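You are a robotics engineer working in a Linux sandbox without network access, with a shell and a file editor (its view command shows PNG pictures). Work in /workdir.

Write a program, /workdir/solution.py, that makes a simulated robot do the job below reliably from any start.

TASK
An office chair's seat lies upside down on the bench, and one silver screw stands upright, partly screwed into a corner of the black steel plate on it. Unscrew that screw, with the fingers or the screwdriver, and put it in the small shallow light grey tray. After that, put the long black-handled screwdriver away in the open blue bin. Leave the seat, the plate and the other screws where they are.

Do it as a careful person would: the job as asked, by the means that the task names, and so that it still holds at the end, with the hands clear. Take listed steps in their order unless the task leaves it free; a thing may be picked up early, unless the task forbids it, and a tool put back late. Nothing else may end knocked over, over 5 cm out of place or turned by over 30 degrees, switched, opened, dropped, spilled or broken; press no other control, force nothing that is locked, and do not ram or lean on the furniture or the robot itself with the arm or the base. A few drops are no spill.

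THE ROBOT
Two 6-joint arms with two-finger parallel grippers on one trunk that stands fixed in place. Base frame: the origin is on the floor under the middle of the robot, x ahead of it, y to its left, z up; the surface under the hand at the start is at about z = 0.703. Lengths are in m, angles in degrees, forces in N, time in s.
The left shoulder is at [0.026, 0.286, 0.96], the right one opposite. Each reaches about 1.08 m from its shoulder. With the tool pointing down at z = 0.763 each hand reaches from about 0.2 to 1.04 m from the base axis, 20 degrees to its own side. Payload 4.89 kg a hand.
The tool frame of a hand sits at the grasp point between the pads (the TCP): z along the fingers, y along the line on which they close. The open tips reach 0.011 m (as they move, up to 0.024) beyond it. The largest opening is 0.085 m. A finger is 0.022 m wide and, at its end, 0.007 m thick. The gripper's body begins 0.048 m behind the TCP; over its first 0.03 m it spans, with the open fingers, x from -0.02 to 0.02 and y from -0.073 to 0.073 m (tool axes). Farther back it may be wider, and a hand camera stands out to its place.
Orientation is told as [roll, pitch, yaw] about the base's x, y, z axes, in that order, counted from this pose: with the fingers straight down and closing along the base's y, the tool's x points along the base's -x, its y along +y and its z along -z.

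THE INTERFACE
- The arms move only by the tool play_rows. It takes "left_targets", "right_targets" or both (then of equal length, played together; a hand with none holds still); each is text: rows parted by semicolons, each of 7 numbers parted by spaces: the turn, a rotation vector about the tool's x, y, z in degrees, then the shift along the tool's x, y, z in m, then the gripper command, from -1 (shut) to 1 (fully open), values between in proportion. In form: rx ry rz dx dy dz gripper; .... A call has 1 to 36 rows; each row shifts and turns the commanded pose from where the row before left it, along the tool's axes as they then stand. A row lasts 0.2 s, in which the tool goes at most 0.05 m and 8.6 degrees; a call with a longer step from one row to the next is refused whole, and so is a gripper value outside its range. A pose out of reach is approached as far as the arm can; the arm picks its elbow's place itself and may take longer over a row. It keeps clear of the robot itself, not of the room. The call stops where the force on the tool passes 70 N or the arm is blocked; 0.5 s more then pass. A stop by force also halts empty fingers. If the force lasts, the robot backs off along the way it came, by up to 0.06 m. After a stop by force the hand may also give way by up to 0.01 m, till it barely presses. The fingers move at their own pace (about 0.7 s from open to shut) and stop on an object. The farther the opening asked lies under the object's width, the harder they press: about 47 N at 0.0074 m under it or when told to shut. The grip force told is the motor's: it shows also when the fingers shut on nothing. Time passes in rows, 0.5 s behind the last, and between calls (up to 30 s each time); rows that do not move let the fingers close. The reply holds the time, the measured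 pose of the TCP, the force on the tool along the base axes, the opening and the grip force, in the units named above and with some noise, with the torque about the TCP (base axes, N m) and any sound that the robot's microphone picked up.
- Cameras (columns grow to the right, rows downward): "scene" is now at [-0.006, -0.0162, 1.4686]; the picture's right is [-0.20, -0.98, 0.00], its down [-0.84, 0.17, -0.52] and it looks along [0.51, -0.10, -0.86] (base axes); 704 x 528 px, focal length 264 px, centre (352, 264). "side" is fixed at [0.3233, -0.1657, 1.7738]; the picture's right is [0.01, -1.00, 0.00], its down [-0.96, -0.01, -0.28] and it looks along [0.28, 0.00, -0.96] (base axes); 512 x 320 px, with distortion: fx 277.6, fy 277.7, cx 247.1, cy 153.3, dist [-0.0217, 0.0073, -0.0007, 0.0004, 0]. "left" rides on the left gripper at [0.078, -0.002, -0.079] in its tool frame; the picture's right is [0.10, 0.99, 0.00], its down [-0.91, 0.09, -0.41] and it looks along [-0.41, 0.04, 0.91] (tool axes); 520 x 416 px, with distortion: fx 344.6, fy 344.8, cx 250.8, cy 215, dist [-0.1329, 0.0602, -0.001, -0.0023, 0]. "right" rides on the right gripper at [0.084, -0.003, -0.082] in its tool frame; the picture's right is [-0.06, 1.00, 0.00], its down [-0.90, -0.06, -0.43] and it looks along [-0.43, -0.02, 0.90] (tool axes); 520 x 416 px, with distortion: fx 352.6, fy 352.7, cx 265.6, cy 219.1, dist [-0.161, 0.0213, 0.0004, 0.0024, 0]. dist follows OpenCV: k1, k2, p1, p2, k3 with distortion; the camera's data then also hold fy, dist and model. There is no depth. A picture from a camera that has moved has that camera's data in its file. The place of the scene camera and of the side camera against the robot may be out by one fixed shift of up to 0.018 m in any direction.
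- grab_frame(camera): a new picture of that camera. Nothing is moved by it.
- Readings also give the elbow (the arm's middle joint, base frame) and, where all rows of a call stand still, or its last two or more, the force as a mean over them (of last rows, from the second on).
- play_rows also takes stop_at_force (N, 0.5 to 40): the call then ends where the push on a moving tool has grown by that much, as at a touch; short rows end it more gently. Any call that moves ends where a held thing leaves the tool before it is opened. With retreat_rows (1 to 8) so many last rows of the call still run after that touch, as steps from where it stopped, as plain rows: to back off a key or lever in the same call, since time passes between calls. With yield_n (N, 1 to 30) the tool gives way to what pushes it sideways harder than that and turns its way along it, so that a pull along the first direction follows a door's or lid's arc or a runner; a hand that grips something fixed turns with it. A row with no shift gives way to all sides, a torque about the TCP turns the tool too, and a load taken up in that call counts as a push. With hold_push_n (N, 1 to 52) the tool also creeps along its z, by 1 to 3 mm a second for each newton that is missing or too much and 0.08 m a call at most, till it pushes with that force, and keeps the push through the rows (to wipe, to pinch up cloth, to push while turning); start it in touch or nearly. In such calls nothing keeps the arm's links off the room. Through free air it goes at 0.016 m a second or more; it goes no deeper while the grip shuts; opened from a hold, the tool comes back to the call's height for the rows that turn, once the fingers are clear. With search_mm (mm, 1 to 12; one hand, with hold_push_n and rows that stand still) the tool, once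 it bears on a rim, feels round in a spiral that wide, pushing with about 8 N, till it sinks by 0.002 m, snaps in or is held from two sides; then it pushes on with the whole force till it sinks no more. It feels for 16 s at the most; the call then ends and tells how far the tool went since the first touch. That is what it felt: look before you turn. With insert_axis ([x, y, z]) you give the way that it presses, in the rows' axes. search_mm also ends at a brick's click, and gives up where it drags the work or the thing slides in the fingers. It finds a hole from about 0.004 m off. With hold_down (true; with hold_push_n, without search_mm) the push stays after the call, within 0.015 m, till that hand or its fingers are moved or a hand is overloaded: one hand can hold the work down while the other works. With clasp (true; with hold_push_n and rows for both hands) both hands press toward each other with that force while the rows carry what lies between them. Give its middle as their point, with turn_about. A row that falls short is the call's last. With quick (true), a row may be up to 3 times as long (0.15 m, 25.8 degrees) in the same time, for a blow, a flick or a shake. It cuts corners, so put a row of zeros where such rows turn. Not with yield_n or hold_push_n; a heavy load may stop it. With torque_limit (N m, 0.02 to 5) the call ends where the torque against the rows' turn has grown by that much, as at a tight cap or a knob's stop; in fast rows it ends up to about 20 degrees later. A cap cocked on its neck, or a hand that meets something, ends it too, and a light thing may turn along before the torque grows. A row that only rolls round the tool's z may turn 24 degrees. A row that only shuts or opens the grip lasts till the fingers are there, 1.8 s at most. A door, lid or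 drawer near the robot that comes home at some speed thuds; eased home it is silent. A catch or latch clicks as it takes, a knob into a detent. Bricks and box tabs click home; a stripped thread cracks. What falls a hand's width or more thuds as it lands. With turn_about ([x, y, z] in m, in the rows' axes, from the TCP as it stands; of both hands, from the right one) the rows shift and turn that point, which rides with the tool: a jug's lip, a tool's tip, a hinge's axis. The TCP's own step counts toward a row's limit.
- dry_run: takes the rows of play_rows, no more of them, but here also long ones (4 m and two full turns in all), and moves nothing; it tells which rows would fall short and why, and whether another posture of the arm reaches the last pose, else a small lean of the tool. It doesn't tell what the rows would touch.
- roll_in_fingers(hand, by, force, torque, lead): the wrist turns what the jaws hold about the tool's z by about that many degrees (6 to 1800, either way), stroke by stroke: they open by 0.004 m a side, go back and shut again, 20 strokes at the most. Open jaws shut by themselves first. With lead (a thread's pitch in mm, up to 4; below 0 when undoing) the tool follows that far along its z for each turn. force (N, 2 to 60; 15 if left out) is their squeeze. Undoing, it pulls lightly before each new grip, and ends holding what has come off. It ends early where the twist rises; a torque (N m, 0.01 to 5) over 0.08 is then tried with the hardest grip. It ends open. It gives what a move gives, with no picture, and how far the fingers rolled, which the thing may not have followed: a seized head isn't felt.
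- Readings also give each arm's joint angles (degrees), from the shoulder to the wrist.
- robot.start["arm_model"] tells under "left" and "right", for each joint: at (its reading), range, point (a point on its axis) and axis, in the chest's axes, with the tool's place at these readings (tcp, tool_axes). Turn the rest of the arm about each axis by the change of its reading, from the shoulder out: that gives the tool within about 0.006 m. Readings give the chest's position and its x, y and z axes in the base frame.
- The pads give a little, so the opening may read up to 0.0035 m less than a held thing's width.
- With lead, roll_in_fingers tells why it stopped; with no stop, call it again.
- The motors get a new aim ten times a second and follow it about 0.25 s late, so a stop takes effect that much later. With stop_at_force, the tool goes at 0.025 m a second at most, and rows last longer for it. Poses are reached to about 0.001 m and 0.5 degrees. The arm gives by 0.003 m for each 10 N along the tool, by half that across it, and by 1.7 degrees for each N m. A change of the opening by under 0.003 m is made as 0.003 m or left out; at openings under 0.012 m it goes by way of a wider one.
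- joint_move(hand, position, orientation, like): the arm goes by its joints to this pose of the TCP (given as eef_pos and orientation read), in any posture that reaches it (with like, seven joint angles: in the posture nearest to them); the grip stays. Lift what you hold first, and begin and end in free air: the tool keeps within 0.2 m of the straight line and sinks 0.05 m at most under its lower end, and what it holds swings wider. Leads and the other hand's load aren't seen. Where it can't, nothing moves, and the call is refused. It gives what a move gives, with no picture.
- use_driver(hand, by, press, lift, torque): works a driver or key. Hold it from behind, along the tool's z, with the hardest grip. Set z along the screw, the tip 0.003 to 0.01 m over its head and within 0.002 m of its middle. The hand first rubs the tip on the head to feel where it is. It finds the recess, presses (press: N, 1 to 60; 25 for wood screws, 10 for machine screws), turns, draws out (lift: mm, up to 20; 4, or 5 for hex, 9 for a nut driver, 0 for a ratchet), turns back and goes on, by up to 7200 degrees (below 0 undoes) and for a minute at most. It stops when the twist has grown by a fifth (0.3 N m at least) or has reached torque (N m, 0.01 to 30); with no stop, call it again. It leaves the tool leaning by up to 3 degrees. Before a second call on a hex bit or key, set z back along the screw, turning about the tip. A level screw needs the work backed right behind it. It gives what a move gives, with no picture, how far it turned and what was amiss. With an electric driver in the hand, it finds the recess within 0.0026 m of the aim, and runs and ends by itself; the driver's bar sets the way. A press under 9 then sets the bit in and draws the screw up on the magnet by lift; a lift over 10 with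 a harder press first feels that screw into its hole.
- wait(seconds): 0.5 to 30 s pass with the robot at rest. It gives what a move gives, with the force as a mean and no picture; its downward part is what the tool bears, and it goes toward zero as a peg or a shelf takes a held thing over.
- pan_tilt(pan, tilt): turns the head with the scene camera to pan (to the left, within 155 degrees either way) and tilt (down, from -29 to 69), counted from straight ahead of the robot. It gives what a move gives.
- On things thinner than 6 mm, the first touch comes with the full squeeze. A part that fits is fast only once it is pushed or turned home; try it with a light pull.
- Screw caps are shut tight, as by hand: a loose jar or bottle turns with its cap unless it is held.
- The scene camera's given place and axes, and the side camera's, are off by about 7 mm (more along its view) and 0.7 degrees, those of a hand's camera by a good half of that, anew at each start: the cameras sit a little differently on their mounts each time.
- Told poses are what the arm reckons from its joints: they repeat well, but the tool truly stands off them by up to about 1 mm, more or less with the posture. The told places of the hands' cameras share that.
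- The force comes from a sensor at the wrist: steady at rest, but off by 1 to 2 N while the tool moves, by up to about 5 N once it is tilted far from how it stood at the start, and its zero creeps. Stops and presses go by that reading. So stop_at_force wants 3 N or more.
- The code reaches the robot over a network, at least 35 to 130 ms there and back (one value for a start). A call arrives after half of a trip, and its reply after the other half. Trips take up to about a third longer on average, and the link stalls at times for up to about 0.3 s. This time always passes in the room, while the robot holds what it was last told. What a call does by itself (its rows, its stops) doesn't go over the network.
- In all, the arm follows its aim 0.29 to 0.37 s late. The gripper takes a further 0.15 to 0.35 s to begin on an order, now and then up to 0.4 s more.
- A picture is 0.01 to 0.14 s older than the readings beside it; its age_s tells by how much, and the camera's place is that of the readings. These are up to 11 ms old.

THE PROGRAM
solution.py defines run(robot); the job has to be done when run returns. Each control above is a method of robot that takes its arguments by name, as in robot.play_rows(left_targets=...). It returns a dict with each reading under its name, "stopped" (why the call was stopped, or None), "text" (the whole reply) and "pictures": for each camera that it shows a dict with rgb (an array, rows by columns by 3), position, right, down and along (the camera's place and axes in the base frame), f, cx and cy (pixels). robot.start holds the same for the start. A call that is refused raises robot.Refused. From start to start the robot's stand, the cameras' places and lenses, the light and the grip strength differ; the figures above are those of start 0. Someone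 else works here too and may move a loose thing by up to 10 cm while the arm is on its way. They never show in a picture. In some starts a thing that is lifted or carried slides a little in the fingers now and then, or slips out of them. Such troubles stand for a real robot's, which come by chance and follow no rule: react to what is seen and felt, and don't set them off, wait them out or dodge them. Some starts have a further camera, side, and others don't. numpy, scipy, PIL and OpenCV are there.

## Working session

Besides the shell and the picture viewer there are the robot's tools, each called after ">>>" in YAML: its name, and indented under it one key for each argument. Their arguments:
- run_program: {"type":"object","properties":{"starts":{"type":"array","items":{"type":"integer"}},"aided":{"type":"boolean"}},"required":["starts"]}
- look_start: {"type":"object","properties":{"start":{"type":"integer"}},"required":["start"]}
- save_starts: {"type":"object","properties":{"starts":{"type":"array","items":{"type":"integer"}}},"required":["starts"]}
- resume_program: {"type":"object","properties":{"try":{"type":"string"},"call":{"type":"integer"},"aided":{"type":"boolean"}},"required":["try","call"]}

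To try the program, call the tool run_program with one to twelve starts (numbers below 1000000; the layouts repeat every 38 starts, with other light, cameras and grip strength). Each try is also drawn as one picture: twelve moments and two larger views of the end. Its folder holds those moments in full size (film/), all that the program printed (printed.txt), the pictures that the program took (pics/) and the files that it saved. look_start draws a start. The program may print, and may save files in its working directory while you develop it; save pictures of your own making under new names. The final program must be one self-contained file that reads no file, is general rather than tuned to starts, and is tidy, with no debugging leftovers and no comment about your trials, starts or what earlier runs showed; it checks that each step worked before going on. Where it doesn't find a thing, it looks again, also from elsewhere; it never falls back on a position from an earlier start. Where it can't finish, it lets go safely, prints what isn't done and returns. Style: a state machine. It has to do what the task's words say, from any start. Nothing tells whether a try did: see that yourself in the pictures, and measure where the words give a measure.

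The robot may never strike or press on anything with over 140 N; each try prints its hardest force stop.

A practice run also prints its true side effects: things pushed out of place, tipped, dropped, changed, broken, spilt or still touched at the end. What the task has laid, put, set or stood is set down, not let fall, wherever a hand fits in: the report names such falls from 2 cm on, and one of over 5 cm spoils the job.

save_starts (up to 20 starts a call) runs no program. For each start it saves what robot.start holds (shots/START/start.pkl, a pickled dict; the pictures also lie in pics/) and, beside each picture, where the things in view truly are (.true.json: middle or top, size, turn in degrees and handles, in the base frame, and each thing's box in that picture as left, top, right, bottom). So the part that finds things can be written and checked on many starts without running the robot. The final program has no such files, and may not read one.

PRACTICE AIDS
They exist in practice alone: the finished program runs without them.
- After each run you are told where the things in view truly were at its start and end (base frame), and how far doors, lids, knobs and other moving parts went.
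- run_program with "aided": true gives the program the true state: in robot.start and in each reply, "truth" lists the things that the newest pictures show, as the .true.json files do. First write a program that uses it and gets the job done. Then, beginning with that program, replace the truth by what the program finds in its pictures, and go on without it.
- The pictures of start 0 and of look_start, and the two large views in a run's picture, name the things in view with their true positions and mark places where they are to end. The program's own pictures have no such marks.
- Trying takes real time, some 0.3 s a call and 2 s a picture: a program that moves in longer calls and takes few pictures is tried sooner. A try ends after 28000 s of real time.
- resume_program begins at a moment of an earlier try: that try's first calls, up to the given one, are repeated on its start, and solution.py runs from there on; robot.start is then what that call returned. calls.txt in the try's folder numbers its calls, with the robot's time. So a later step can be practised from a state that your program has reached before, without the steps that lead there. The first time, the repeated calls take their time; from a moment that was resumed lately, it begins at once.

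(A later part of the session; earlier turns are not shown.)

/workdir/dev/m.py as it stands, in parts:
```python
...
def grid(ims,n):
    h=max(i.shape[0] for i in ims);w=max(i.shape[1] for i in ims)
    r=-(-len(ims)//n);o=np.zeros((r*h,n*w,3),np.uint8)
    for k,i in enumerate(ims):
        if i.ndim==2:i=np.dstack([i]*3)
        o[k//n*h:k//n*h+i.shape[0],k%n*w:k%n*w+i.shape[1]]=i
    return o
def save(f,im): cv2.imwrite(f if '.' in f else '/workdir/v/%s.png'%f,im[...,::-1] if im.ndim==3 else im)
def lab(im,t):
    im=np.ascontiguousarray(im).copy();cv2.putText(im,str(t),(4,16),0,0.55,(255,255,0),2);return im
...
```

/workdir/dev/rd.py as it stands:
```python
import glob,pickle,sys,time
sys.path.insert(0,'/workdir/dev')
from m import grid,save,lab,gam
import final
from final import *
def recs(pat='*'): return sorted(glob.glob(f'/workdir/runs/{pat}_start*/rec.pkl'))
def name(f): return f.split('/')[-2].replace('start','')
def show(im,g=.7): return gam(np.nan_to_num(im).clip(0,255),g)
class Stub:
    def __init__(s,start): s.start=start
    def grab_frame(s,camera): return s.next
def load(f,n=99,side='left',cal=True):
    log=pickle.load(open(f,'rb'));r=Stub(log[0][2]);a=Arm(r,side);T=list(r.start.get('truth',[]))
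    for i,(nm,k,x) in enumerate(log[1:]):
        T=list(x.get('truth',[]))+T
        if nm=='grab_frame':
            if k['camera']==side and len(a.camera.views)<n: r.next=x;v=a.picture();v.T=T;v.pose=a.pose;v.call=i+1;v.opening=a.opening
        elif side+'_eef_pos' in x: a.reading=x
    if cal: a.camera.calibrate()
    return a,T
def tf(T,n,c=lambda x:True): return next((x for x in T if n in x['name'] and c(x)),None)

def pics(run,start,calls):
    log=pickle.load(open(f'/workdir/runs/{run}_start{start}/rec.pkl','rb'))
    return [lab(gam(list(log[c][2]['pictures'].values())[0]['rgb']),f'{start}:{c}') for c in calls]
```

>>> run_program:
  starts: [1038,2027,3016,4005,5032,6021,7010,8037,9026,10015,11004,12031]

```text
start 1038: the program ran to its end; ended at 254 s after 138 calls; force stops 0; side effects: none; picture: runs/019_start1038/film.png
truly, at the start (base frame, m): long cross-head screwdriver middle [0.902, 0.029, 0.787], turned -177.0 degrees; blue parts bin middle [0.428, -0.1, 0.765], turned -89.0 degrees; castor wheel middle [0.722, -0.423, 0.741], turned to -0.0 degrees (shut 0.0, open 360.0); castor wheel middle [0.878, -0.481, 0.802], turned to 0.0 degrees (shut 0.0, open 360.0); castor wheel middle [0.616, -0.415, 0.741], turned to -0.0 degrees (shut 0.0, open 360.0); chair castor middle [0.718, -0.403, 0.723], turned 5.0 degrees; chair castor middle [0.895, -0.479, 0.781], turned -95.0 degrees; castor wheel middle [0.911, -0.484, 0.802], turned to 0.0 degrees (shut 0.0, open 360.0); chair castor middle [0.625, -0.397, 0.723], turned -35.0 degrees; castor wheel middle [0.723, -0.425, 0.708], turned to 0.1 degrees (shut 0.0, open 360.0); flat washer middle [0.733, -0.387, 0.7], turned -135.0 degrees; castor wheel middle [0.616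, -0.417, 0.708], turned to 0.1 degrees (shut 0.0, open 360.0); machine screw middle [0.686, -0.266, 0.708], turned -50.0 degrees; mobile phone middle [0.6, 0.253, 0.703], turned -160.0 degrees; flat washer middle [0.77, -0.451, 0.7], turned -44.0 degrees; machine screw middle [0.657, -0.243, 0.708], turned -52.0 degrees
truly, at the end (base frame, m): long cross-head screwdriver middle [0.429, -0.098, 0.716], turned -148.0 degrees; blue parts bin middle [0.428, -0.1, 0.765], turned -89.0 degrees; machine screw middle [0.657, -0.243, 0.708], turned -52.0 degrees; machine screw middle [0.687, -0.237, 0.708], turned -149.0 degrees; scrubbing brush middle [0.477, -0.673, 0.741], turned -106.0 degrees; machine screw middle [0.694, -0.204, 0.708], turned -169.0 degrees; screw tray middle [0.692, -0.236, 0.71], turned -111.0 degrees; machine screw middle [0.686, -0.266, 0.708], turned -50.0 degrees; machine screw middle [0.717, -0.227, 0.708], turned -15.0 degrees; castor wheel middle [0.616, -0.415, 0.741], turned to -0.0 degrees (shut 0.0, open 360.0); chair castor middle [0.625, -0.397, 0.723], turned -35.0 degrees; sponge middle [0.522, -0.487, 0.715]; castor wheel middle [0.616, -0.417, 0.708], turned to 0.1 degrees (shut 0.0, open 360.0); castor wheel middle [0.533, -0.874, 0.802], turned to 0.0 degrees (shut 0.0, open 360.0)
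truly, parts that move: castor wheel turns from 0 (shut) to 360 (open) degrees: -0 at the start, -0 to -0 on the way, -0 at the end; castor wheel turns from 0 (shut) to 360 (open) degrees: 0 at the start, 0 to 0 on the way, 0 at the end; castor wheel turns from 0 (shut) to 360 (open) degrees: -0 at the start, -0 to -0 on the way, -0 at the end; castor wheel turns from 0 (shut) to 360 (open) degrees: 0 at the start, 0 to 0 on the way, 0 at the end; castor wheel turns from 0 (shut) to 360 (open) degrees: 0.1 at the start, 0.1 to 0.1 on the way, 0.1 at the end; castor wheel turns from 0 (shut) to 360 (open) degrees: 0.1 at the start, 0.1 to 0.1 on the way, 0.1 at the end; castor wheel turns from 0 (shut) to 360 (open) degrees: 0 at the start, 0 to 0 on the way, 0 at the end; gas lift outer tube slides from 0 (shut) to 100 (open) mm: -0 at the start, -0 to -0 on the way, -0 at the end
The job is done.

start 2027: the program ran to its end; ended at 262 s after 139 calls; force stops 0; side effects: none; picture: runs/019_start2027/film.png
truly, at the start (base frame, m): long cross-head screwdriver middle [0.901, 0.185, 0.783], turned -177.0 degrees; blue parts bin middle [0.486, -0.019, 0.755], turned -99.0 degrees; mobile phone middle [0.583, 0.374, 0.699], turned -162.0 degrees; tilt tension knob middle [0.913, 0.321, 0.854], turned to 0.0 degrees (shut 0.0, open 720.0); machine screw middle [0.884, 0.256, 0.78], turned -69.0 degrees; castor wheel middle [0.701, -0.273, 0.737], turned to -0.0 degrees (shut 0.0, open 360.0); gas lift outer tube middle [0.995, 0.353, 1.086], slid to -0.0 (shut 0.0, open 0.1); machine screw middle [0.733, -0.085, 0.704], turned -40.0 degrees; chair castor middle [0.707, -0.253, 0.719], turned -25.0 degrees
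truly, at the end (base frame, m): long cross-head screwdriver middle [0.489, -0.016, 0.712], turned -163.0 degrees; blue parts bin middle [0.486, -0.019, 0.755], turned -99.0 degrees; machine screw middle [0.733, -0.085, 0.704], turned -40.0 degrees; castor wheel middle [0.701, -0.273, 0.737], turned to -0.0 degrees (shut 0.0, open 360.0); chair castor middle [0.707, -0.253, 0.719], turned -25.0 degrees; machine screw middle [0.761, -0.075, 0.704], turned -48.0 degrees; machine screw middle [0.761, -0.039, 0.704], turned -157.0 degrees; machine screw middle [0.767, -0.101, 0.704], turned -37.0 degrees; screw tray middle [0.766, -0.071, 0.706], turned -98.0 degrees; castor wheel middle [0.701, -0.275, 0.704], turned to 0.1 degrees (shut 0.0, open 360.0); machine screw middle [0.788, -0.057, 0.704], turned -2.0 degrees; scrubbing brush middle [0.612, -0.517, 0.737], turned -75.0 degrees; castor wheel middle [0.807, -0.262, 0.737], turned to -0.0 degrees (shut 0.0, open 360.0); chair castor middle [0.799, -0.242, 0.719], turned 15.0 degrees
truly, parts that move: tilt tension knob turns from 0 (shut) to 720 (open) degrees: 0 at the start, 0 to 0 on the way, 0 at the end; castor wheel turns from 0 (shut) to 360 (open) degrees: -0 at the start, -0 to -0 on the way, -0 at the end; gas lift outer tube slides from 0 (shut) to 100 (open) mm: -0 at the start, -0 to -0 on the way, -0 at the end; tilt housing turns from 0 (shut) to 10 (open) degrees: -0 at the start, -0 to -0 on the way, -0 at the end; seat height lever turns from 0 (shut) to 9 (open) degrees: -0 at the start, -0 to -0 on the way, -0 at the end; castor wheel turns from 0 (shut) to 360 (open) degrees: -0 at the start, -0 to -0 on the way, -0 at the end; castor wheel turns from 0 (shut) to 360 (open) degrees: -0 at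 the start, -0 to -0 on the way, -0 at the end; castor wheel turns from 0 (shut) to 360 (open) degrees: 0.1 at the start, 0.1 to 0.1 on the way, 0.1 at the end
The job is done.

start 3016: the program ran to its end; ended at 255 s after 139 calls; force stops 0; side effects: none; picture: runs/019_start3016/film.png
truly, at the start (base frame, m): long cross-head screwdriver middle [0.86, 0.066, 0.786], turned -167.0 degrees; blue parts bin middle [0.447, -0.053, 0.759], turned -93.0 degrees; castor wheel middle [0.626, -0.38, 0.739], turned to -0.0 degrees (shut 0.0, open 360.0); mobile phone middle [0.54, 0.265, 0.702], turned -12.0 degrees; chair castor middle [0.635, -0.361, 0.722], turned -32.0 degrees; machine screw middle [0.663, -0.218, 0.707], turned -35.0 degrees; machine screw middle [0.698, -0.231, 0.707], turned -32.0 degrees; castor wheel middle [0.733, -0.381, 0.739], turned to -0.0 degrees (shut 0.0, open 360.0); machine screw middle [0.686, -0.169, 0.707], turned -152.0 degrees; screw tray middle [0.694, -0.2, 0.709], turned -93.0 degrees; machine screw middle [0.715, -0.185, 0.707], turned 3.0 degrees; gas lift outer tube middle [0.988, 0.209, 1.089], slid to -0.0 (shut 0.0, open 0.1); chair castor middle [0.727, -0.361, 0.722], turned 8.0 degrees; castor wheel middle [0.626, -0.382, 0.706], turned to 0.1 degrees (shut 0.0, open 360.0); tilt tension knob middle [0.903, 0.187, 0.857], turned to 0.0 degrees (shut 0.0, open 720.0)
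truly, at the end (base frame, m): long cross-head screwdriver middle [0.448, -0.05, 0.715], turned -155.0 degrees; blue parts bin middle [0.447, -0.053, 0.759], turned -93.0 degrees; machine screw middle [0.663, -0.218, 0.707], turned -35.0 degrees; machine screw middle [0.686, -0.169, 0.707], turned -152.0 degrees; machine screw middle [0.69, -0.205, 0.707], turned -42.0 degrees; screw tray middle [0.694, -0.2, 0.709], turned -93.0 degrees; scrubbing brush middle [0.512, -0.586, 0.74], turned -61.0 degrees; machine screw middle [0.715, -0.185, 0.707], turned 3.0 degrees; machine screw middle [0.698, -0.231, 0.707], turned -32.0 degrees; castor wheel middle [0.626, -0.38, 0.739], turned to -0.0 degrees (shut 0.0, open 360.0); chair castor middle [0.635, -0.361, 0.722], turned -32.0 degrees; castor wheel middle [0.574, -0.843, 0.802], turned to 0.0 degrees (shut 0.0, open 360.0); castor wheel middle [0.626, -0.382, 0.706], turned to 0.1 degrees (shut 0.0, open 360.0)
truly, parts that move: castor wheel turns from 0 (shut) to 360 (open) degrees: -0 at the start, -0 to -0 on the way, -0 at the end; castor wheel turns from 0 (shut) to 360 (open) degrees: -0 at the start, -0 to -0 on the way, -0 at the end; gas lift outer tube slides from 0 (shut) to 100 (open) mm: -0 at the start, -0 to -0 on the way, -0 at the end; castor wheel turns from 0 (shut) to 360 (open) degrees: 0.1 at the start, 0.1 to 0.1 on the way, 0.1 at the end; tilt tension knob turns from 0 (shut) to 720 (open) degrees: 0 at the start, 0 to 0 on the way, 0 at the end; castor wheel turns from 0 (shut) to 360 (open) degrees: 0 at the start, 0 to 0 on the way, 0 at the end; tilt housing turns from 0 (shut) to 10 (open) degrees: -0 at the start, -0 to -0 on the way, -0 at the end; seat height lever turns from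 0 (shut) to 9 (open) degrees: -0 at the start, -0 to -0 on the way, -0 at the end
The job is done.

start 4005: the program ran to its end; ended at 282 s after 156 calls; force stops 0; side effects: none; picture: runs/019_start4005/film.png
truly, at the start (base frame, m): long cross-head screwdriver middle [0.866, 0.06, 0.782], turned -175.0 degrees; blue parts bin middle [0.445, -0.107, 0.759], turned -91.0 degrees; gas lift outer tube middle [0.993, 0.198, 1.085], slid to -0.0 (shut 0.0, open 0.1); tilt tension knob middle [0.907, 0.177, 0.853], turned to 0.0 degrees (shut 0.0, open 720.0); mobile phone middle [0.557, 0.209, 0.698], turned -56.0 degrees; castor wheel middle [0.624, -0.386, 0.736], turned to -0.0 degrees (shut 0.0, open 360.0); machine screw middle [0.871, 0.116, 0.779], turned -76.0 degrees
truly, at the end (base frame, m): long cross-head screwdriver middle [0.431, -0.076, 0.711], turned -64.0 degrees; blue parts bin middle [0.445, -0.107, 0.759], turned -91.0 degrees; machine screw middle [0.656, -0.218, 0.703], turned -30.0 degrees; machine screw middle [0.676, -0.167, 0.703], turned -147.0 degrees; machine screw middle [0.683, -0.202, 0.703], turned -44.0 degrees; screw tray middle [0.686, -0.198, 0.705], turned -89.0 degrees; machine screw middle [0.692, -0.228, 0.703], turned -27.0 degrees; machine screw middle [0.706, -0.181, 0.703], turned 8.0 degrees; castor wheel middle [0.624, -0.386, 0.736], turned to -0.0 degrees (shut 0.0, open 360.0); chair castor middle [0.633, -0.367, 0.718], turned -32.0 degrees; scrubbing brush middle [0.489, -0.672, 0.736], turned -138.0 degrees; castor wheel middle [0.624, -0.388, 0.703], turned to 0.1 degrees (shut 0.0, open 360.0); castor wheel middle [0.731, -0.389, 0.736], turned to -0.0 degrees (shut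 0.0, open 360.0); chair castor middle [0.725, -0.368, 0.718], turned 8.0 degrees; castor wheel middle [0.567, -0.849, 0.798], turned to 0.0 degrees (shut 0.0, open 360.0)
truly, parts that move: gas lift outer tube slides from 0 (shut) to 100 (open) mm: -0 at the start, -0 to -0 on the way, -0 at the end; tilt tension knob turns from 0 (shut) to 720 (open) degrees: 0 at the start, 0 to 0 on the way, 0 at the end; castor wheel turns from 0 (shut) to 360 (open) degrees: -0 at the start, -0 to -0 on the way, -0 at the end; tilt housing turns from 0 (shut) to 10 (open) degrees: -0 at the start, -0 to -0 on the way, -0 at the end; seat height lever turns from 0 (shut) to 9 (open) degrees: -0 at the start, -0 to -0 on the way, -0 at the end; castor wheel turns from 0 (shut) to 360 (open) degrees: -0 at the start, -0 to -0 on the way, -0 at the end; castor wheel turns from 0 (shut) to 360 (open) degrees: -0 at the start, -0 to -0 on the way, -0 at the end; castor wheel turns from 0 (shut) to 360 (open) degrees: 0.1 at the start, 0.1 to 0.1 on the way, 0.1 at the end
The job is done.

start 5032: the program ran to its end; ended at 263 s after 140 calls; force stops 0; side effects: none; picture: runs/019_start5032/film.png
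truly, at the start (base frame, m): long cross-head screwdriver middle [0.841, 0.158, 0.791], turned -158.0 degrees; blue parts bin middle [0.451, -0.062, 0.769], turned -71.0 degrees; castor wheel middle [0.678, -0.318, 0.745], turned to -0.0 degrees (shut 0.0, open 360.0); chair castor middle [0.684, -0.298, 0.727], turned -24.0 degrees; castor wheel middle [0.784, -0.304, 0.745], turned to -0.0 degrees (shut 0.0, open 360.0); castor wheel middle [0.679, -0.32, 0.712], turned to 0.1 degrees (shut 0.0, open 360.0); chair castor middle [0.776, -0.285, 0.727], turned 16.0 degrees; machine screw middle [0.704, -0.137, 0.712], turned -14.0 degrees; castor wheel middle [0.786, -0.306, 0.712], turned to 0.1 degrees (shut 0.0, open 360.0); sponge middle [0.631, -0.437, 0.719]; machine screw middle [0.741, -0.138, 0.712], turned -12.0 degrees; screw tray middle [0.728, -0.111, 0.714], turned -73.0 degrees; flat washer middle [0.811, -0.27, 0.704], turned -52.0 degrees; machine screw middle [0.709, -0.084, 0.712], turned -132.0 degrees; machine screw middle [0.742, -0.088, 0.712], turned 23.0 degrees; castor wheel middle [0.949, -0.33, 0.806], turned to 0.0 degrees (shut 0.0, open 360.0)
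truly, at the end (base frame, m): long cross-head screwdriver middle [0.452, -0.059, 0.72], turned -131.0 degrees; blue parts bin middle [0.451, -0.062, 0.769], turned -71.0 degrees; machine screw middle [0.704, -0.137, 0.712], turned -14.0 degrees; machine screw middle [0.709, -0.084, 0.712], turned -132.0 degrees; machine screw middle [0.725, -0.12, 0.712], turned -22.0 degrees; screw tray middle [0.728, -0.11, 0.714], turned -73.0 degrees; machine screw middle [0.742, -0.088, 0.712], turned 23.0 degrees; castor wheel middle [0.678, -0.318, 0.745], turned to -0.0 degrees (shut 0.0, open 360.0); machine screw middle [0.741, -0.138, 0.712], turned -12.0 degrees; chair castor middle [0.684, -0.298, 0.727], turned -24.0 degrees; scrubbing brush middle [0.596, -0.594, 0.745], turned -75.0 degrees; castor wheel middle [0.679, -0.32, 0.712], turned to 0.1 degrees (shut 0.0, open 360.0)
truly, parts that move: castor wheel turns from 0 (shut) to 360 (open) degrees: -0 at the start, -0 to -0 on the way, -0 at the end; castor wheel turns from 0 (shut) to 360 (open) degrees: -0 at the start, -0 to -0 on the way, -0 at the end; castor wheel turns from 0 (shut) to 360 (open) degrees: 0.1 at the start, 0.1 to 0.1 on the way, 0.1 at the end; castor wheel turns from 0 (shut) to 360 (open) degrees: 0.1 at the start, 0.1 to 0.1 on the way, 0.1 at the end; castor wheel turns from 0 (shut) to 360 (open) degrees: 0 at the start, 0 to 0 on the way, 0 at the end; gas lift outer tube slides from 0 (shut) to 100 (open) mm: -0 at the start, -0 to -0 on the way, -0 at the end; tilt tension knob turns from 0 (shut) to 720 (open) degrees: 0 at the start, 0 to 0 on the way, 0 at the end; tilt housing turns from 0 (shut) to 10 (open) degrees: -0 at the start, -0 to -0 on the way, -0 at the end
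The job is done.

start 6021: the program ran to its end; ended at 252 s after 139 calls; force stops 0; side effects: none; picture: runs/019_start6021/film.png
truly, at the start (base frame, m): long cross-head screwdriver middle [0.855, -0.055, 0.797], turned -36.0 degrees; blue parts bin middle [0.407, -0.154, 0.773], turned -95.0 degrees; castor wheel middle [0.577, -0.459, 0.75], turned to -0.0 degrees (shut 0.0, open 360.0); castor wheel middle [0.683, -0.469, 0.75], turned to -0.0 degrees (shut 0.0, open 360.0); machine screw middle [0.642, -0.291, 0.718], turned -45.0 degrees; machine screw middle [0.674, -0.31, 0.718], turned -42.0 degrees; chair castor middle [0.587, -0.44, 0.733], turned -37.0 degrees; mobile phone middle [0.576, 0.162, 0.713], turned -12.0 degrees; chair castor middle [0.679, -0.448, 0.733], turned 3.0 degrees; screw tray middle [0.676, -0.28, 0.72], turned -103.0 degrees; machine screw middle [0.674, -0.247, 0.718], turned -162.0 degrees; machine screw middle [0.7, -0.267, 0.718], turned -7.0 degrees; castor wheel middle [0.577, -0.461, 0.717], turned to 0.1 degrees (shut 0.0, open 360.0); castor wheel middle [0.838, -0.53, 0.812], turned to 0.0 degrees (shut 0.0, open 360.0); flat washer middle [0.756, -0.412, 0.709], turned -56.0 degrees; chair castor middle [0.854, -0.529, 0.79], turned -97.0 degrees
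truly, at the end (base frame, m): long cross-head screwdriver middle [0.401, -0.157, 0.725], turned -33.0 degrees; blue parts bin middle [0.407, -0.154, 0.773], turned -95.0 degrees; machine screw middle [0.642, -0.291, 0.718], turned -45.0 degrees; scrubbing brush middle [0.442, -0.695, 0.751], turned -80.0 degrees; machine screw middle [0.665, -0.275, 0.718], turned -130.0 degrees; machine screw middle [0.674, -0.247, 0.718], turned -162.0 degrees; castor wheel middle [0.577, -0.459, 0.75], turned to -0.0 degrees (shut 0.0, open 360.0); screw tray middle [0.676, -0.28, 0.72], turned -103.0 degrees; chair castor middle [0.587, -0.44, 0.733], turned -37.0 degrees; machine screw middle [0.674, -0.31, 0.718], turned -42.0 degrees; machine screw middle [0.7, -0.267, 0.718], turned -7.0 degrees; sponge middle [0.571, -0.566, 0.725]; castor wheel middle [0.577, -0.461, 0.717], turned to 0.1 degrees (shut 0.0, open 360.0)
truly, parts that move: castor wheel turns from 0 (shut) to 360 (open) degrees: -0 at the start, -0 to -0 on the way, -0 at the end; castor wheel turns from 0 (shut) to 360 (open) degrees: -0 at the start, -0 to -0 on the way, -0 at the end; castor wheel turns from 0 (shut) to 360 (open) degrees: 0.1 at the start, 0.1 to 0.1 on the way, 0.1 at the end; castor wheel turns from 0 (shut) to 360 (open) degrees: 0 at the start, 0 to 0 on the way, 0 at the end; tilt tension knob turns from 0 (shut) to 720 (open) degrees: 0 at the start, 0 to 0 on the way, 0 at the end; gas lift outer tube slides from 0 (shut) to 100 (open) mm: -0 at the start, -0 to -0 on the way, -0 at the end; castor wheel turns from 0 (shut) to 360 (open) degrees: -0 at the start, -0 to -0 on the way, -0 at the end; tilt housing turns from 0 (shut) to 10 (open) degrees: -0 at the start, -0 to -0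 on the way, -0 at the end
The job is done.

start 7010: the program ran to its end; ended at 266 s after 139 calls; force stops 0; side effects: none; picture: runs/019_start7010/film.png
truly, at the start (base frame, m): long cross-head screwdriver middle [0.826, 0.121, 0.796], turned 172.0 degrees; blue parts bin middle [0.425, -0.011, 0.769], turned -100.0 degrees; tilt tension knob middle [0.882, 0.242, 0.867], turned to 0.0 degrees (shut 0.0, open 720.0); gas lift outer tube middle [0.967, 0.265, 1.099], slid to -0.0 (shut 0.0, open 0.1); mobile phone middle [0.545, 0.267, 0.713], turned 29.0 degrees; machine screw middle [0.847, 0.179, 0.793], turned -75.0 degrees; gas lift middle [0.967, 0.265, 0.917], turned -91.0 degrees; castor wheel middle [0.616, -0.33, 0.75], turned to -0.0 degrees (shut 0.0, open 360.0); machine screw middle [0.67, -0.159, 0.717], turned -13.0 degrees; machine screw middle [0.673, -0.105, 0.717], turned -130.0 degrees; chair castor middle [0.623, -0.311, 0.732], turned -31.0 degrees; screw tray middle [0.692, -0.131, 0.719], turned -72.0 degrees; machine screw middle [0.707, -0.158, 0.717], turned -10.0 degrees; machine screw middle [0.706, -0.109, 0.717], turned 25.0 degrees; machine screw middle [0.897, 0.333, 0.788], turned 95.0 degrees; castor wheel middle [0.722, -0.329, 0.75], turned to -0.0 degrees (shut 0.0, open 360.0)
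truly, at the end (base frame, m): long cross-head screwdriver middle [0.426, -0.007, 0.725], turned -161.0 degrees; blue parts bin middle [0.425, -0.011, 0.769], turned -100.0 degrees; scrubbing brush middle [0.516, -0.568, 0.75], turned -75.0 degrees; machine screw middle [0.673, -0.105, 0.717], turned -130.0 degrees; machine screw middle [0.68, -0.133, 0.717], turned -117.0 degrees; machine screw middle [0.67, -0.159, 0.717], turned -13.0 degrees; screw tray middle [0.692, -0.131, 0.719], turned -72.0 degrees; castor wheel middle [0.571, -0.794, 0.811], turned to 0.0 degrees (shut 0.0, open 360.0); machine screw middle [0.706, -0.109, 0.717], turned 25.0 degrees; machine screw middle [0.707, -0.158, 0.717], turned -10.0 degrees; castor wheel middle [0.616, -0.33, 0.75], turned to -0.0 degrees (shut 0.0, open 360.0); castor wheel middle [0.604, -0.794, 0.811], turned to 0.0 degrees (shut 0.0, open 360.0); chair castor middle [0.588, -0.791, 0.79], turned -90.0 degrees; chair castor middle [0.623, -0.311, 0.732], turned -31.0 degrees; castor wheel middle [0.615, -0.332, 0.717], turned to 0.1 degrees (shut 0.0, open 360.0); sponge middle [0.524, -0.406, 0.724]
truly, parts that move: tilt tension knob turns from 0 (shut) to 720 (open) degrees: 0 at the start, 0 to 0 on the way, 0 at the end; gas lift outer tube slides from 0 (shut) to 100 (open) mm: -0 at the start, -0 to -0 on the way, -0 at the end; castor wheel turns from 0 (shut) to 360 (open) degrees: -0 at the start, -0 to -0 on the way, -0 at the end; castor wheel turns from 0 (shut) to 360 (open) degrees: -0 at the start, -0 to -0 on the way, -0 at the end; castor wheel turns from 0 (shut) to 360 (open) degrees: 0 at the start, 0 to 0 on the way, 0 at the end; castor wheel turns from 0 (shut) to 360 (open) degrees: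 0 at the start, 0 to 0 on the way, 0 at the end; tilt housing turns from 0 (shut) to 10 (open) degrees: -0 at the start, -0 to -0 on the way, -0 at the end; seat height lever turns from 0 (shut) to 9 (open) degrees: -0 at the start, -0 to -0 on the way, -0 at the end
The job is done.

start 8037: the program ran to its end; ended at 251 s after 138 calls; force stops 0; side effects: none; picture: runs/019_start8037/film.png
truly, at the start (base frame, m): long cross-head screwdriver middle [0.88, 0.012, 0.794], turned -5.0 degrees; blue parts bin middle [0.471, -0.128, 0.773], turned -89.0 degrees; castor wheel middle [0.64, -0.411, 0.748], turned to -0.0 degrees (shut 0.0, open 360.0); chair castor middle [0.649, -0.392, 0.731], turned -34.0 degrees; machine screw middle [0.686, -0.233, 0.715], turned -29.0 degrees; castor wheel middle [0.64, -0.412, 0.715], turned to 0.1 degrees (shut 0.0, open 360.0); mobile phone middle [0.591, 0.2, 0.711], turned 129.0 degrees; castor wheel middle [0.747, -0.416, 0.748], turned to -0.0 degrees (shut 0.0, open 360.0); machine screw middle [0.722, -0.243, 0.715], turned -26.0 degrees; sponge middle [0.549, -0.475, 0.723]; machine screw middle [0.705, -0.182, 0.715], turned -146.0 degrees
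truly, at the end (base frame, m): long cross-head screwdriver middle [0.467, -0.134, 0.724], turned 31.0 degrees; blue parts bin middle [0.471, -0.128, 0.773], turned -89.0 degrees; machine screw middle [0.686, -0.234, 0.715], turned -29.0 degrees; machine screw middle [0.701, -0.215, 0.715], turned -150.0 degrees; machine screw middle [0.705, -0.183, 0.715], turned -146.0 degrees; screw tray middle [0.716, -0.214, 0.717], turned -88.0 degrees; castor wheel middle [0.64, -0.411, 0.748], turned to -0.0 degrees (shut 0.0, open 360.0); machine screw middle [0.722, -0.244, 0.715], turned -26.0 degrees; machine screw middle [0.735, -0.196, 0.715], turned 9.0 degrees; scrubbing brush middle [0.507, -0.679, 0.748], turned -110.0 degrees; chair castor middle [0.649, -0.392, 0.731], turned -34.0 degrees; castor wheel middle [0.64, -0.412, 0.715], turned to 0.1 degrees (shut 0.0, open 360.0); sponge middle [0.549, -0.475, 0.723]; castor wheel middle [0.747, -0.416, 0.748], turned to -0.0 degrees (shut 0.0, open 360.0); chair castor middle [0.742, -0.396, 0.731], turned 6.0 degrees
truly, parts that move: castor wheel turns from 0 (shut) to 360 (open) degrees: -0 at the start, -0 to -0 on the way, -0 at the end; castor wheel turns from 0 (shut) to 360 (open) degrees: 0.1 at the start, 0.1 to 0.1 on the way, 0.1 at the end; castor wheel turns from 0 (shut) to 360 (open) degrees: -0 at the start, -0 to -0 on the way, -0 at the end; castor wheel turns from 0 (shut) to 360 (open) degrees: 0 at the start, 0 to 0 on the way, 0 at the end; gas lift outer tube slides from 0 (shut) to 100 (open) mm: -0 at the start, -0 to -0 on the way, -0 at the end; tilt tension knob turns from 0 (shut) to 720 (open) degrees: 0 at the start, 0 to 0 on the way, 0 at the end; tilt housing turns from 0 (shut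) to 10 (open) degrees: -0 at the start, -0 to -0 on the way, -0 at the end; seat height lever turns from 0 (shut) to 9 (open) degrees: -0 at the start, -0 to -0 on the way, -0 at the end
The job is done.

start 9026: the program ran to its end; ended at 255 s after 139 calls; force stops 0; side effects: none; picture: runs/019_start9026/film.png
truly, at the start (base frame, m): long cross-head screwdriver middle [0.856, 0.114, 0.787], turned -175.0 degrees; blue parts bin middle [0.458, -0.08, 0.759], turned -88.0 degrees; gas lift outer tube middle [0.975, 0.277, 1.091], slid to -0.0 (shut 0.0, open 0.1); tilt tension knob middle [0.892, 0.248, 0.858], turned to 0.0 degrees (shut 0.0, open 720.0); castor wheel middle [0.66, -0.338, 0.741], turned to -0.0 degrees (shut 0.0, open 360.0); chair castor middle [0.667, -0.318, 0.723], turned -27.0 degrees; machine screw middle [0.689, -0.159, 0.708], turned -22.0 degrees; castor wheel middle [0.767, -0.331, 0.741], turned to -0.0 degrees (shut 0.0, open 360.0); machine screw middle [0.726, -0.164, 0.708], turned -19.0 degrees; chair castor middle [0.759, -0.311, 0.723], turned 13.0 degrees; screw tray middle [0.716, -0.135, 0.71], turned -81.0 degrees; machine screw middle [0.701, -0.106, 0.708], turned -139.0 degrees; castor wheel middle [0.66, -0.34, 0.708], turned to 0.1 degrees (shut 0.0, open 360.0); gas lift middle [0.975, 0.277, 0.909], turned -87.0 degrees; machine screw middle [0.733, -0.115, 0.708], turned 16.0 degrees; mobile phone middle [0.542, 0.233, 0.704], turned 11.0 degrees
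truly, at the end (base frame, m): long cross-head screwdriver middle [0.461, -0.077, 0.716], turned -148.0 degrees; blue parts bin middle [0.458, -0.08, 0.759], turned -88.0 degrees; machine screw middle [0.689, -0.159, 0.708], turned -22.0 degrees; machine screw middle [0.701, -0.137, 0.708], turned -136.0 degrees; machine screw middle [0.701, -0.106, 0.708], turned -139.0 degrees; castor wheel middle [0.66, -0.338, 0.741], turned to -0.0 degrees (shut 0.0, open 360.0); screw tray middle [0.716, -0.135, 0.71], turned -81.0 degrees; chair castor middle [0.667, -0.318, 0.723], turned -27.0 degrees; machine screw middle [0.726, -0.164, 0.708], turned -19.0 degrees; machine screw middle [0.733, -0.115, 0.708], turned 16.0 degrees; scrubbing brush middle [0.555, -0.586, 0.741], turned -44.0 degrees; castor wheel middle [0.66, -0.34, 0.708], turned to 0.1 degrees (shut 0.0, open 360.0); castor wheel middle [0.767, -0.331, 0.741], turned to -0.0 degrees (shut 0.0, open 360.0); chair castor middle [0.759, -0.311, 0.723], turned 13.0 degrees; sponge middle [0.564, -0.442, 0.716]; castor wheel middle [0.644, -0.804, 0.803], turned to 0.0 degrees (shut 0.0, open 360.0)
truly, parts that move: gas lift outer tube slides from 0 (shut) to 100 (open) mm: -0 at the start, -0 to -0 on the way, -0 at the end; tilt tension knob turns from 0 (shut) to 720 (open) degrees: 0 at the start, 0 to 0 on the way, 0 at the end; castor wheel turns from 0 (shut) to 360 (open) degrees: -0 at the start, -0 to -0 on the way, -0 at the end; castor wheel turns from 0 (shut) to 360 (open) degrees: -0 at the start, -0 to -0 on the way, -0 at the end; castor wheel turns from 0 (shut) to 360 (open) degrees: 0.1 at the start, 0.1 to 0.1 on the way, 0.1 at the end; tilt housing turns from 0 (shut) to 10 (open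) degrees: -0 at the start, -0 to -0 on the way, -0 at the end; castor wheel turns from 0 (shut) to 360 (open) degrees: 0 at the start, 0 to 0 on the way, 0 at the end; seat height lever turns from 0 (shut) to 9 (open) degrees: -0 at the start, -0 to -0 on the way, -0 at the end
The job is done.

start 10015: the program ran to its end; ended at 267 s after 139 calls; force stops 0; side effects: none; picture: runs/019_start10015/film.png
truly, at the start (base frame, m): 
truly, at the end (base frame, m): long cross-head screwdriver middle [0.427, 0.0, 0.724], turned 110.0 degrees; blue parts bin middle [0.426, 0.003, 0.771], turned -79.0 degrees; machine screw middle [0.656, -0.092, 0.716], turned -26.0 degrees; machine screw middle [0.672, -0.04, 0.716], turned -143.0 degrees; machine screw middle [0.679, -0.081, 0.716], turned -34.0 degrees; screw tray middle [0.684, -0.07, 0.718], turned -85.0 degrees; scrubbing brush middle [0.514, -0.538, 0.749], turned -92.0 degrees; machine screw middle [0.692, -0.1, 0.716], turned -23.0 degrees; machine screw middle [0.702, -0.051, 0.716], turned 12.0 degrees; castor wheel middle [0.641, -0.258, 0.749], turned to -0.0 degrees (shut 0.0, open 360.0); chair castor middle [0.648, -0.238, 0.731], turned -26.0 degrees; castor wheel middle [0.636, -0.724, 0.811], turned to 0.0 degrees (shut 0.0, open 360.0); chair castor middle [0.652, -0.72, 0.789], turned -86.0 degrees; castor wheel middle [0.669, -0.722, 0.811], turned to 0.0 degrees (shut 0.0, open 360.0); castor wheel middle [0.641, -0.26, 0.716], turned to 0.1 degrees (shut 0.0, open 360.0); castor wheel middle [0.748, -0.248, 0.749], turned to -0.0 degrees (shut 0.0, open 360.0)
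truly, parts that move: gas lift outer tube slides from 0 (shut) to 100 (open) mm: -0 at the start, -0 to -0 on the way, -0 at the end; tilt tension knob turns from 0 (shut) to 720 (open) degrees: 0 at the start, 0 to 0 on the way, 0 at the end; seat height lever turns from 0 (shut) to 9 (open) degrees: -0 at the start, -0 to -0 on the way, -0 at the end; tilt housing turns from 0 (shut) to 10 (open) degrees: -0 at the start, -0 to -0 on the way, -0 at the end; castor wheel turns from 0 (shut) to 360 (open) degrees: -0 at the start, -0 to -0 on the way, -0 at the end; castor wheel turns from 0 (shut) to 360 (open) degrees: -0 at the start, -0 to -0 on the way, -0 at the end; castor wheel turns from 0 (shut) to 360 (open) degrees: 0 at the start, 0 to 0 on the way, 0 at the end; castor wheel turns from 0 (shut) to 360 (open) degrees: 0 at the start, 0 to 0 on the way, 0 at the end
The job is done.

start 11004: the program ran to its end; ended at 289 s after 145 calls; force stops 0; side effects: none; picture: runs/019_start11004/film.png
truly, at the start (base frame, m): long cross-head screwdriver middle [0.856, 0.229, 0.787], turned -171.0 degrees; blue parts bin middle [0.432, 0.007, 0.759], turned -87.0 degrees; tilt tension knob middle [0.875, 0.357, 0.858], turned to 0.0 degrees (shut 0.0, open 720.0); mobile phone middle [0.53, 0.375, 0.703], turned -10.0 degrees; gas lift outer tube middle [0.956, 0.389, 1.09], slid to -0.0 (shut 0.0, open 0.1); machine screw middle [0.847, 0.291, 0.784], turned -68.0 degrees; gas lift middle [0.956, 0.389, 0.908], turned -84.0 degrees; castor wheel middle [0.674, -0.241, 0.741], turned to -0.0 degrees (shut 0.0, open 360.0); machine screw middle [0.701, -0.053, 0.708], turned -31.0 degrees; chair castor middle [0.679, -0.221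, 0.723], turned -24.0 degrees; machine screw middle [0.879, 0.449, 0.779], turned 102.0 degrees; tilt housing middle [0.915, 0.373, 0.805], turned to -0.0 degrees (shut 0.0, open 10.0); machine screw middle [0.721, -0.002, 0.708], turned -148.0 degrees; machine screw middle [0.736, -0.063, 0.708], turned -28.0 degrees; screw tray middle [0.731, -0.033, 0.71], turned -89.0 degrees; castor wheel middle [0.674, -0.243, 0.708], turned to 0.1 degrees (shut 0.0, open 360.0)
truly, at the end (base frame, m): long cross-head screwdriver middle [0.434, 0.012, 0.716], turned -96.0 degrees; blue parts bin middle [0.432, 0.007, 0.759], turned -87.0 degrees; machine screw middle [0.701, -0.053, 0.708], turned -31.0 degrees; machine screw middle [0.718, -0.03, 0.708], turned -122.0 degrees; castor wheel middle [0.674, -0.241, 0.741], turned to -0.0 degrees (shut 0.0, open 360.0); machine screw middle [0.721, -0.002, 0.708], turned -148.0 degrees; chair castor middle [0.679, -0.221, 0.723], turned -24.0 degrees; screw tray middle [0.731, -0.033, 0.71], turned -89.0 degrees; machine screw middle [0.737, -0.064, 0.708], turned -28.0 degrees; machine screw middle [0.751, -0.016, 0.708], turned 7.0 degrees; scrubbing brush middle [0.589, -0.537, 0.741], turned -98.0 degrees; castor wheel middle [0.674, -0.243, 0.708], turned to 0.1 degrees (shut 0.0, open 360.0); castor wheel middle [0.681, -0.707, 0.802], turned to 0.0 degrees (shut 0.0, open 360.0); sponge middle [0.64, -0.322, 0.715]; chair castor middle [0.697, -0.702, 0.781], turned -84.0 degrees
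truly, parts that move: tilt tension knob turns from 0 (shut) to 720 (open) degrees: 0 at the start, 0 to 0 on the way, 0 at the end; gas lift outer tube slides from 0 (shut) to 100 (open) mm: -0 at the start, -0 to -0 on the way, -0 at the end; castor wheel turns from 0 (shut) to 360 (open) degrees: -0 at the start, -0 to -0 on the way, -0 at the end; tilt housing turns from 0 (shut) to 10 (open) degrees: -0 at the start, -0 to -0 on the way, -0 at the end; castor wheel turns from 0 (shut) to 360 (open) degrees: 0.1 at the start, 0.1 to 0.1 on the way, 0.1 at the end; castor wheel turns from 0 (shut) to 360 (open) degrees: 0 at the start, 0 to 0 on the way, 0 at the end; seat height lever turns from 0 (shut) to 9 (open) degrees: -0 at the start, -0 to -0 on the way, -0 at the end; castor wheel turns from 0 (shut) to 360 (open) degrees: 0 at the start, 0 to 0 on the way, 0 at the end
The job is done.

start 12031: the program ran to its end; ended at 251 s after 139 calls; force stops 0; side effects: none; picture: runs/019_start12031/film.png
truly, at the start (base frame, m): long cross-head screwdriver middle [0.932, 0.033, 0.787], turned 170.0 degrees; blue parts bin middle [0.498, -0.052, 0.761], turned -95.0 degrees; mobile phone middle [0.639, 0.216, 0.704], turned 40.0 degrees; castor wheel middle [0.652, -0.378, 0.741], turned to -0.0 degrees (shut 0.0, open 360.0); chair castor middle [0.662, -0.359, 0.723], turned -35.0 degrees
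truly, at the end (base frame, m): long cross-head screwdriver middle [0.5, -0.051, 0.716], turned -158.0 degrees; blue parts bin middle [0.498, -0.052, 0.761], turned -95.0 degrees; machine screw middle [0.737, -0.165, 0.708], turned -139.0 degrees; machine screw middle [0.725, -0.218, 0.708], turned -22.0 degrees; machine screw middle [0.744, -0.194, 0.708], turned -117.0 degrees; scrubbing brush middle [0.512, -0.592, 0.741], turned -136.0 degrees; screw tray middle [0.752, -0.194, 0.71], turned -81.0 degrees; machine screw middle [0.769, -0.174, 0.708], turned 16.0 degrees; machine screw middle [0.762, -0.223, 0.708], turned -19.0 degrees; castor wheel middle [0.652, -0.378, 0.741], turned to -0.0 degrees (shut 0.0, open 360.0); chair castor middle [0.662, -0.359, 0.723], turned -35.0 degrees; castor wheel middle [0.652, -0.379, 0.708], turned to 0.1 degrees (shut 0.0, open 360.0); castor wheel middle [0.571, -0.837, 0.803], turned to 0.0 degrees (shut 0.0, open 360.0); chair castor middle [0.588, -0.835, 0.781], turned -95.0 degrees; castor wheel middle [0.604, -0.84, 0.803], turned to 0.0 degrees (shut 0.0, open 360.0)
truly, parts that move: castor wheel turns from 0 (shut) to 360 (open) degrees: -0 at the start, -0 to -0 on the way, 0 at the end; castor wheel turns from 0 (shut) to 360 (open) degrees: 0 at the start, 0 to 0 on the way, 0 at the end; castor wheel turns from 0 (shut) to 360 (open) degrees: 0 at the start, 0 to 0 on the way, 0 at the end; gas lift outer tube slides from 0 (shut) to 100 (open) mm: -0 at the start, -0 to -0 on the way, -0 at the end; tilt tension knob turns from 0 (shut) to 720 (open) degrees: 0 at the start, 0 to 0 on the way, 0 at the end; tilt housing turns from 0 (shut) to 10 (open) degrees: -0 at the start, -0 to -0 on the way, -0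 at the end; seat height lever turns from 0 (shut) to 9 (open) degrees: -0 at the start, -0 to -0 on the way, -0 at the end; castor wheel turns from 0 (shut) to 360 (open) degrees: -0 at the start, -0 to -0 on the way, -0 at the end
The job is done.
```

```bash
cd /workdir/runs/019_start4005; tail -n 42 calls.txt | cut -c1-150; ls pics | tail -12
```

```text
115 202.8 s play_rows
116 203.8 s play_rows
117 205.0 s play_rows
118 207.5 s play_rows
119 211.4 s play_rows
120 212.7 s play_rows
121 214.4 s play_rows
122 214.4 s grab_frame
123 217.2 s play_rows
124 217.2 s grab_frame
125 219.3 s play_rows
126 219.3 s grab_frame
127 221.7 s play_rows
128 221.8 s grab_frame
129 226.9 s play_rows
130 227.0 s grab_frame
131 230.1 s play_rows
132 230.1 s grab_frame
133 232.4 s play_rows
134 232.4 s grab_frame
135 234.9 s play_rows
136 236.5 s play_rows
137 239.7 s play_rows
138 239.8 s grab_frame
139 244.0 s play_rows
140 245.7 s play_rows
141 247.8 s play_rows
142 252.3 s play_rows
143 254.2 s play_rows
144 254.2 s grab_frame
145 263.6 s play_rows
146 264.6 s play_rows
147 265.8 s play_rows
148 272.5 s play_rows
149 274.6 s play_rows
150 276.3 s play_rows
151 276.4 s grab_frame
152 278.4 s play_rows
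153 278.5 s grab_frame
154 280.9 s play_rows
155 281.0 s grab_frame
156 282.3 s play_rows
163_left.json
163_left.png
168_left.json
168_left.png
175_left.json
175_left.png
183_left.json
183_left.png
185_left.json
185_left.png
187_left.json
187_left.png
```

View /workdir/runs/019_start4005/film.png

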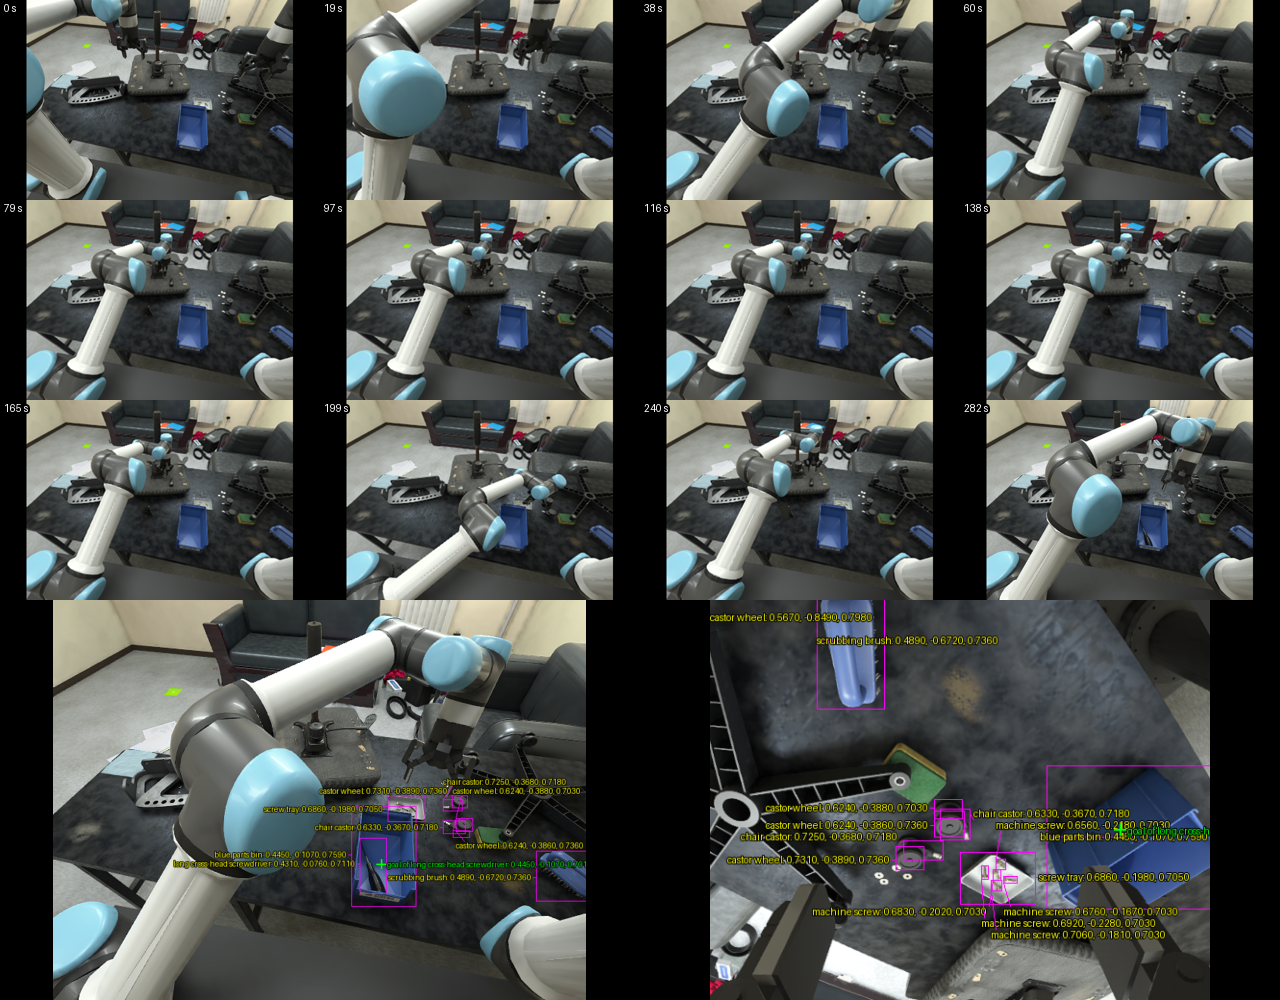

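```bash
cd /workdir/runs; for s in 4005 3016; do awk '{printf "%s", ($4=="grab_frame"?"G":".")}' 019_start$s/calls.txt; echo; done; cd ../dev; cat > q.py <<'E'
from rd import *
from PIL import Image
fs=sorted(glob.glob('/workdir/runs/019_start4005/pics/*_left.png'))
print([f[-12:-9] for f in fs])
save('a',grid([lab(np.array(Image.open(f).convert('RGB')),f[-12:-9]) for f in fs[9:12]+fs[16:19]]))
E
python q.py
```

```text
..G.G.G.G.G.G.G.G..G.G.G.G.G.G.G.G..G...G.G.G.G..............................................................G..G........G.G.G.G.G.G.G...G.....G......G.G.G.
..G.G.G.G.G.G.G.G..G...G.G.G.G..............................................................G..G........G.G.G.G.G.G.G...G.....G......G.G.G.
['000', '003', '006', '008', '010', '013', '015', '018', '020', '024', '026', '028', '031', '033', '035', '038', '041', '045', '050', '052', '055', '057', '136', '139', '150', '152', '154', '156', '159', '161', '163', '168', '175', '183', '185', '187']Traceback (most recent call last):
  File "/workdir/dev/q.py", line 5, in <module>
    save('a',grid([lab(np.array(Image.open(f).convert('RGB')),f[-12:-9]) for f in fs[9:12]+fs[16:19]]))
             ~~~~^^^^^^^^^^^^^^^^^^^^^^^^^^^^^^^^^^^^^^^^^^^^^^^^^^^^^^^^^^^^^^^^^^^^^^^^^^^^^^^^^^^^^
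TypeError: grid() missing 1 required positional argument: 'n'
```

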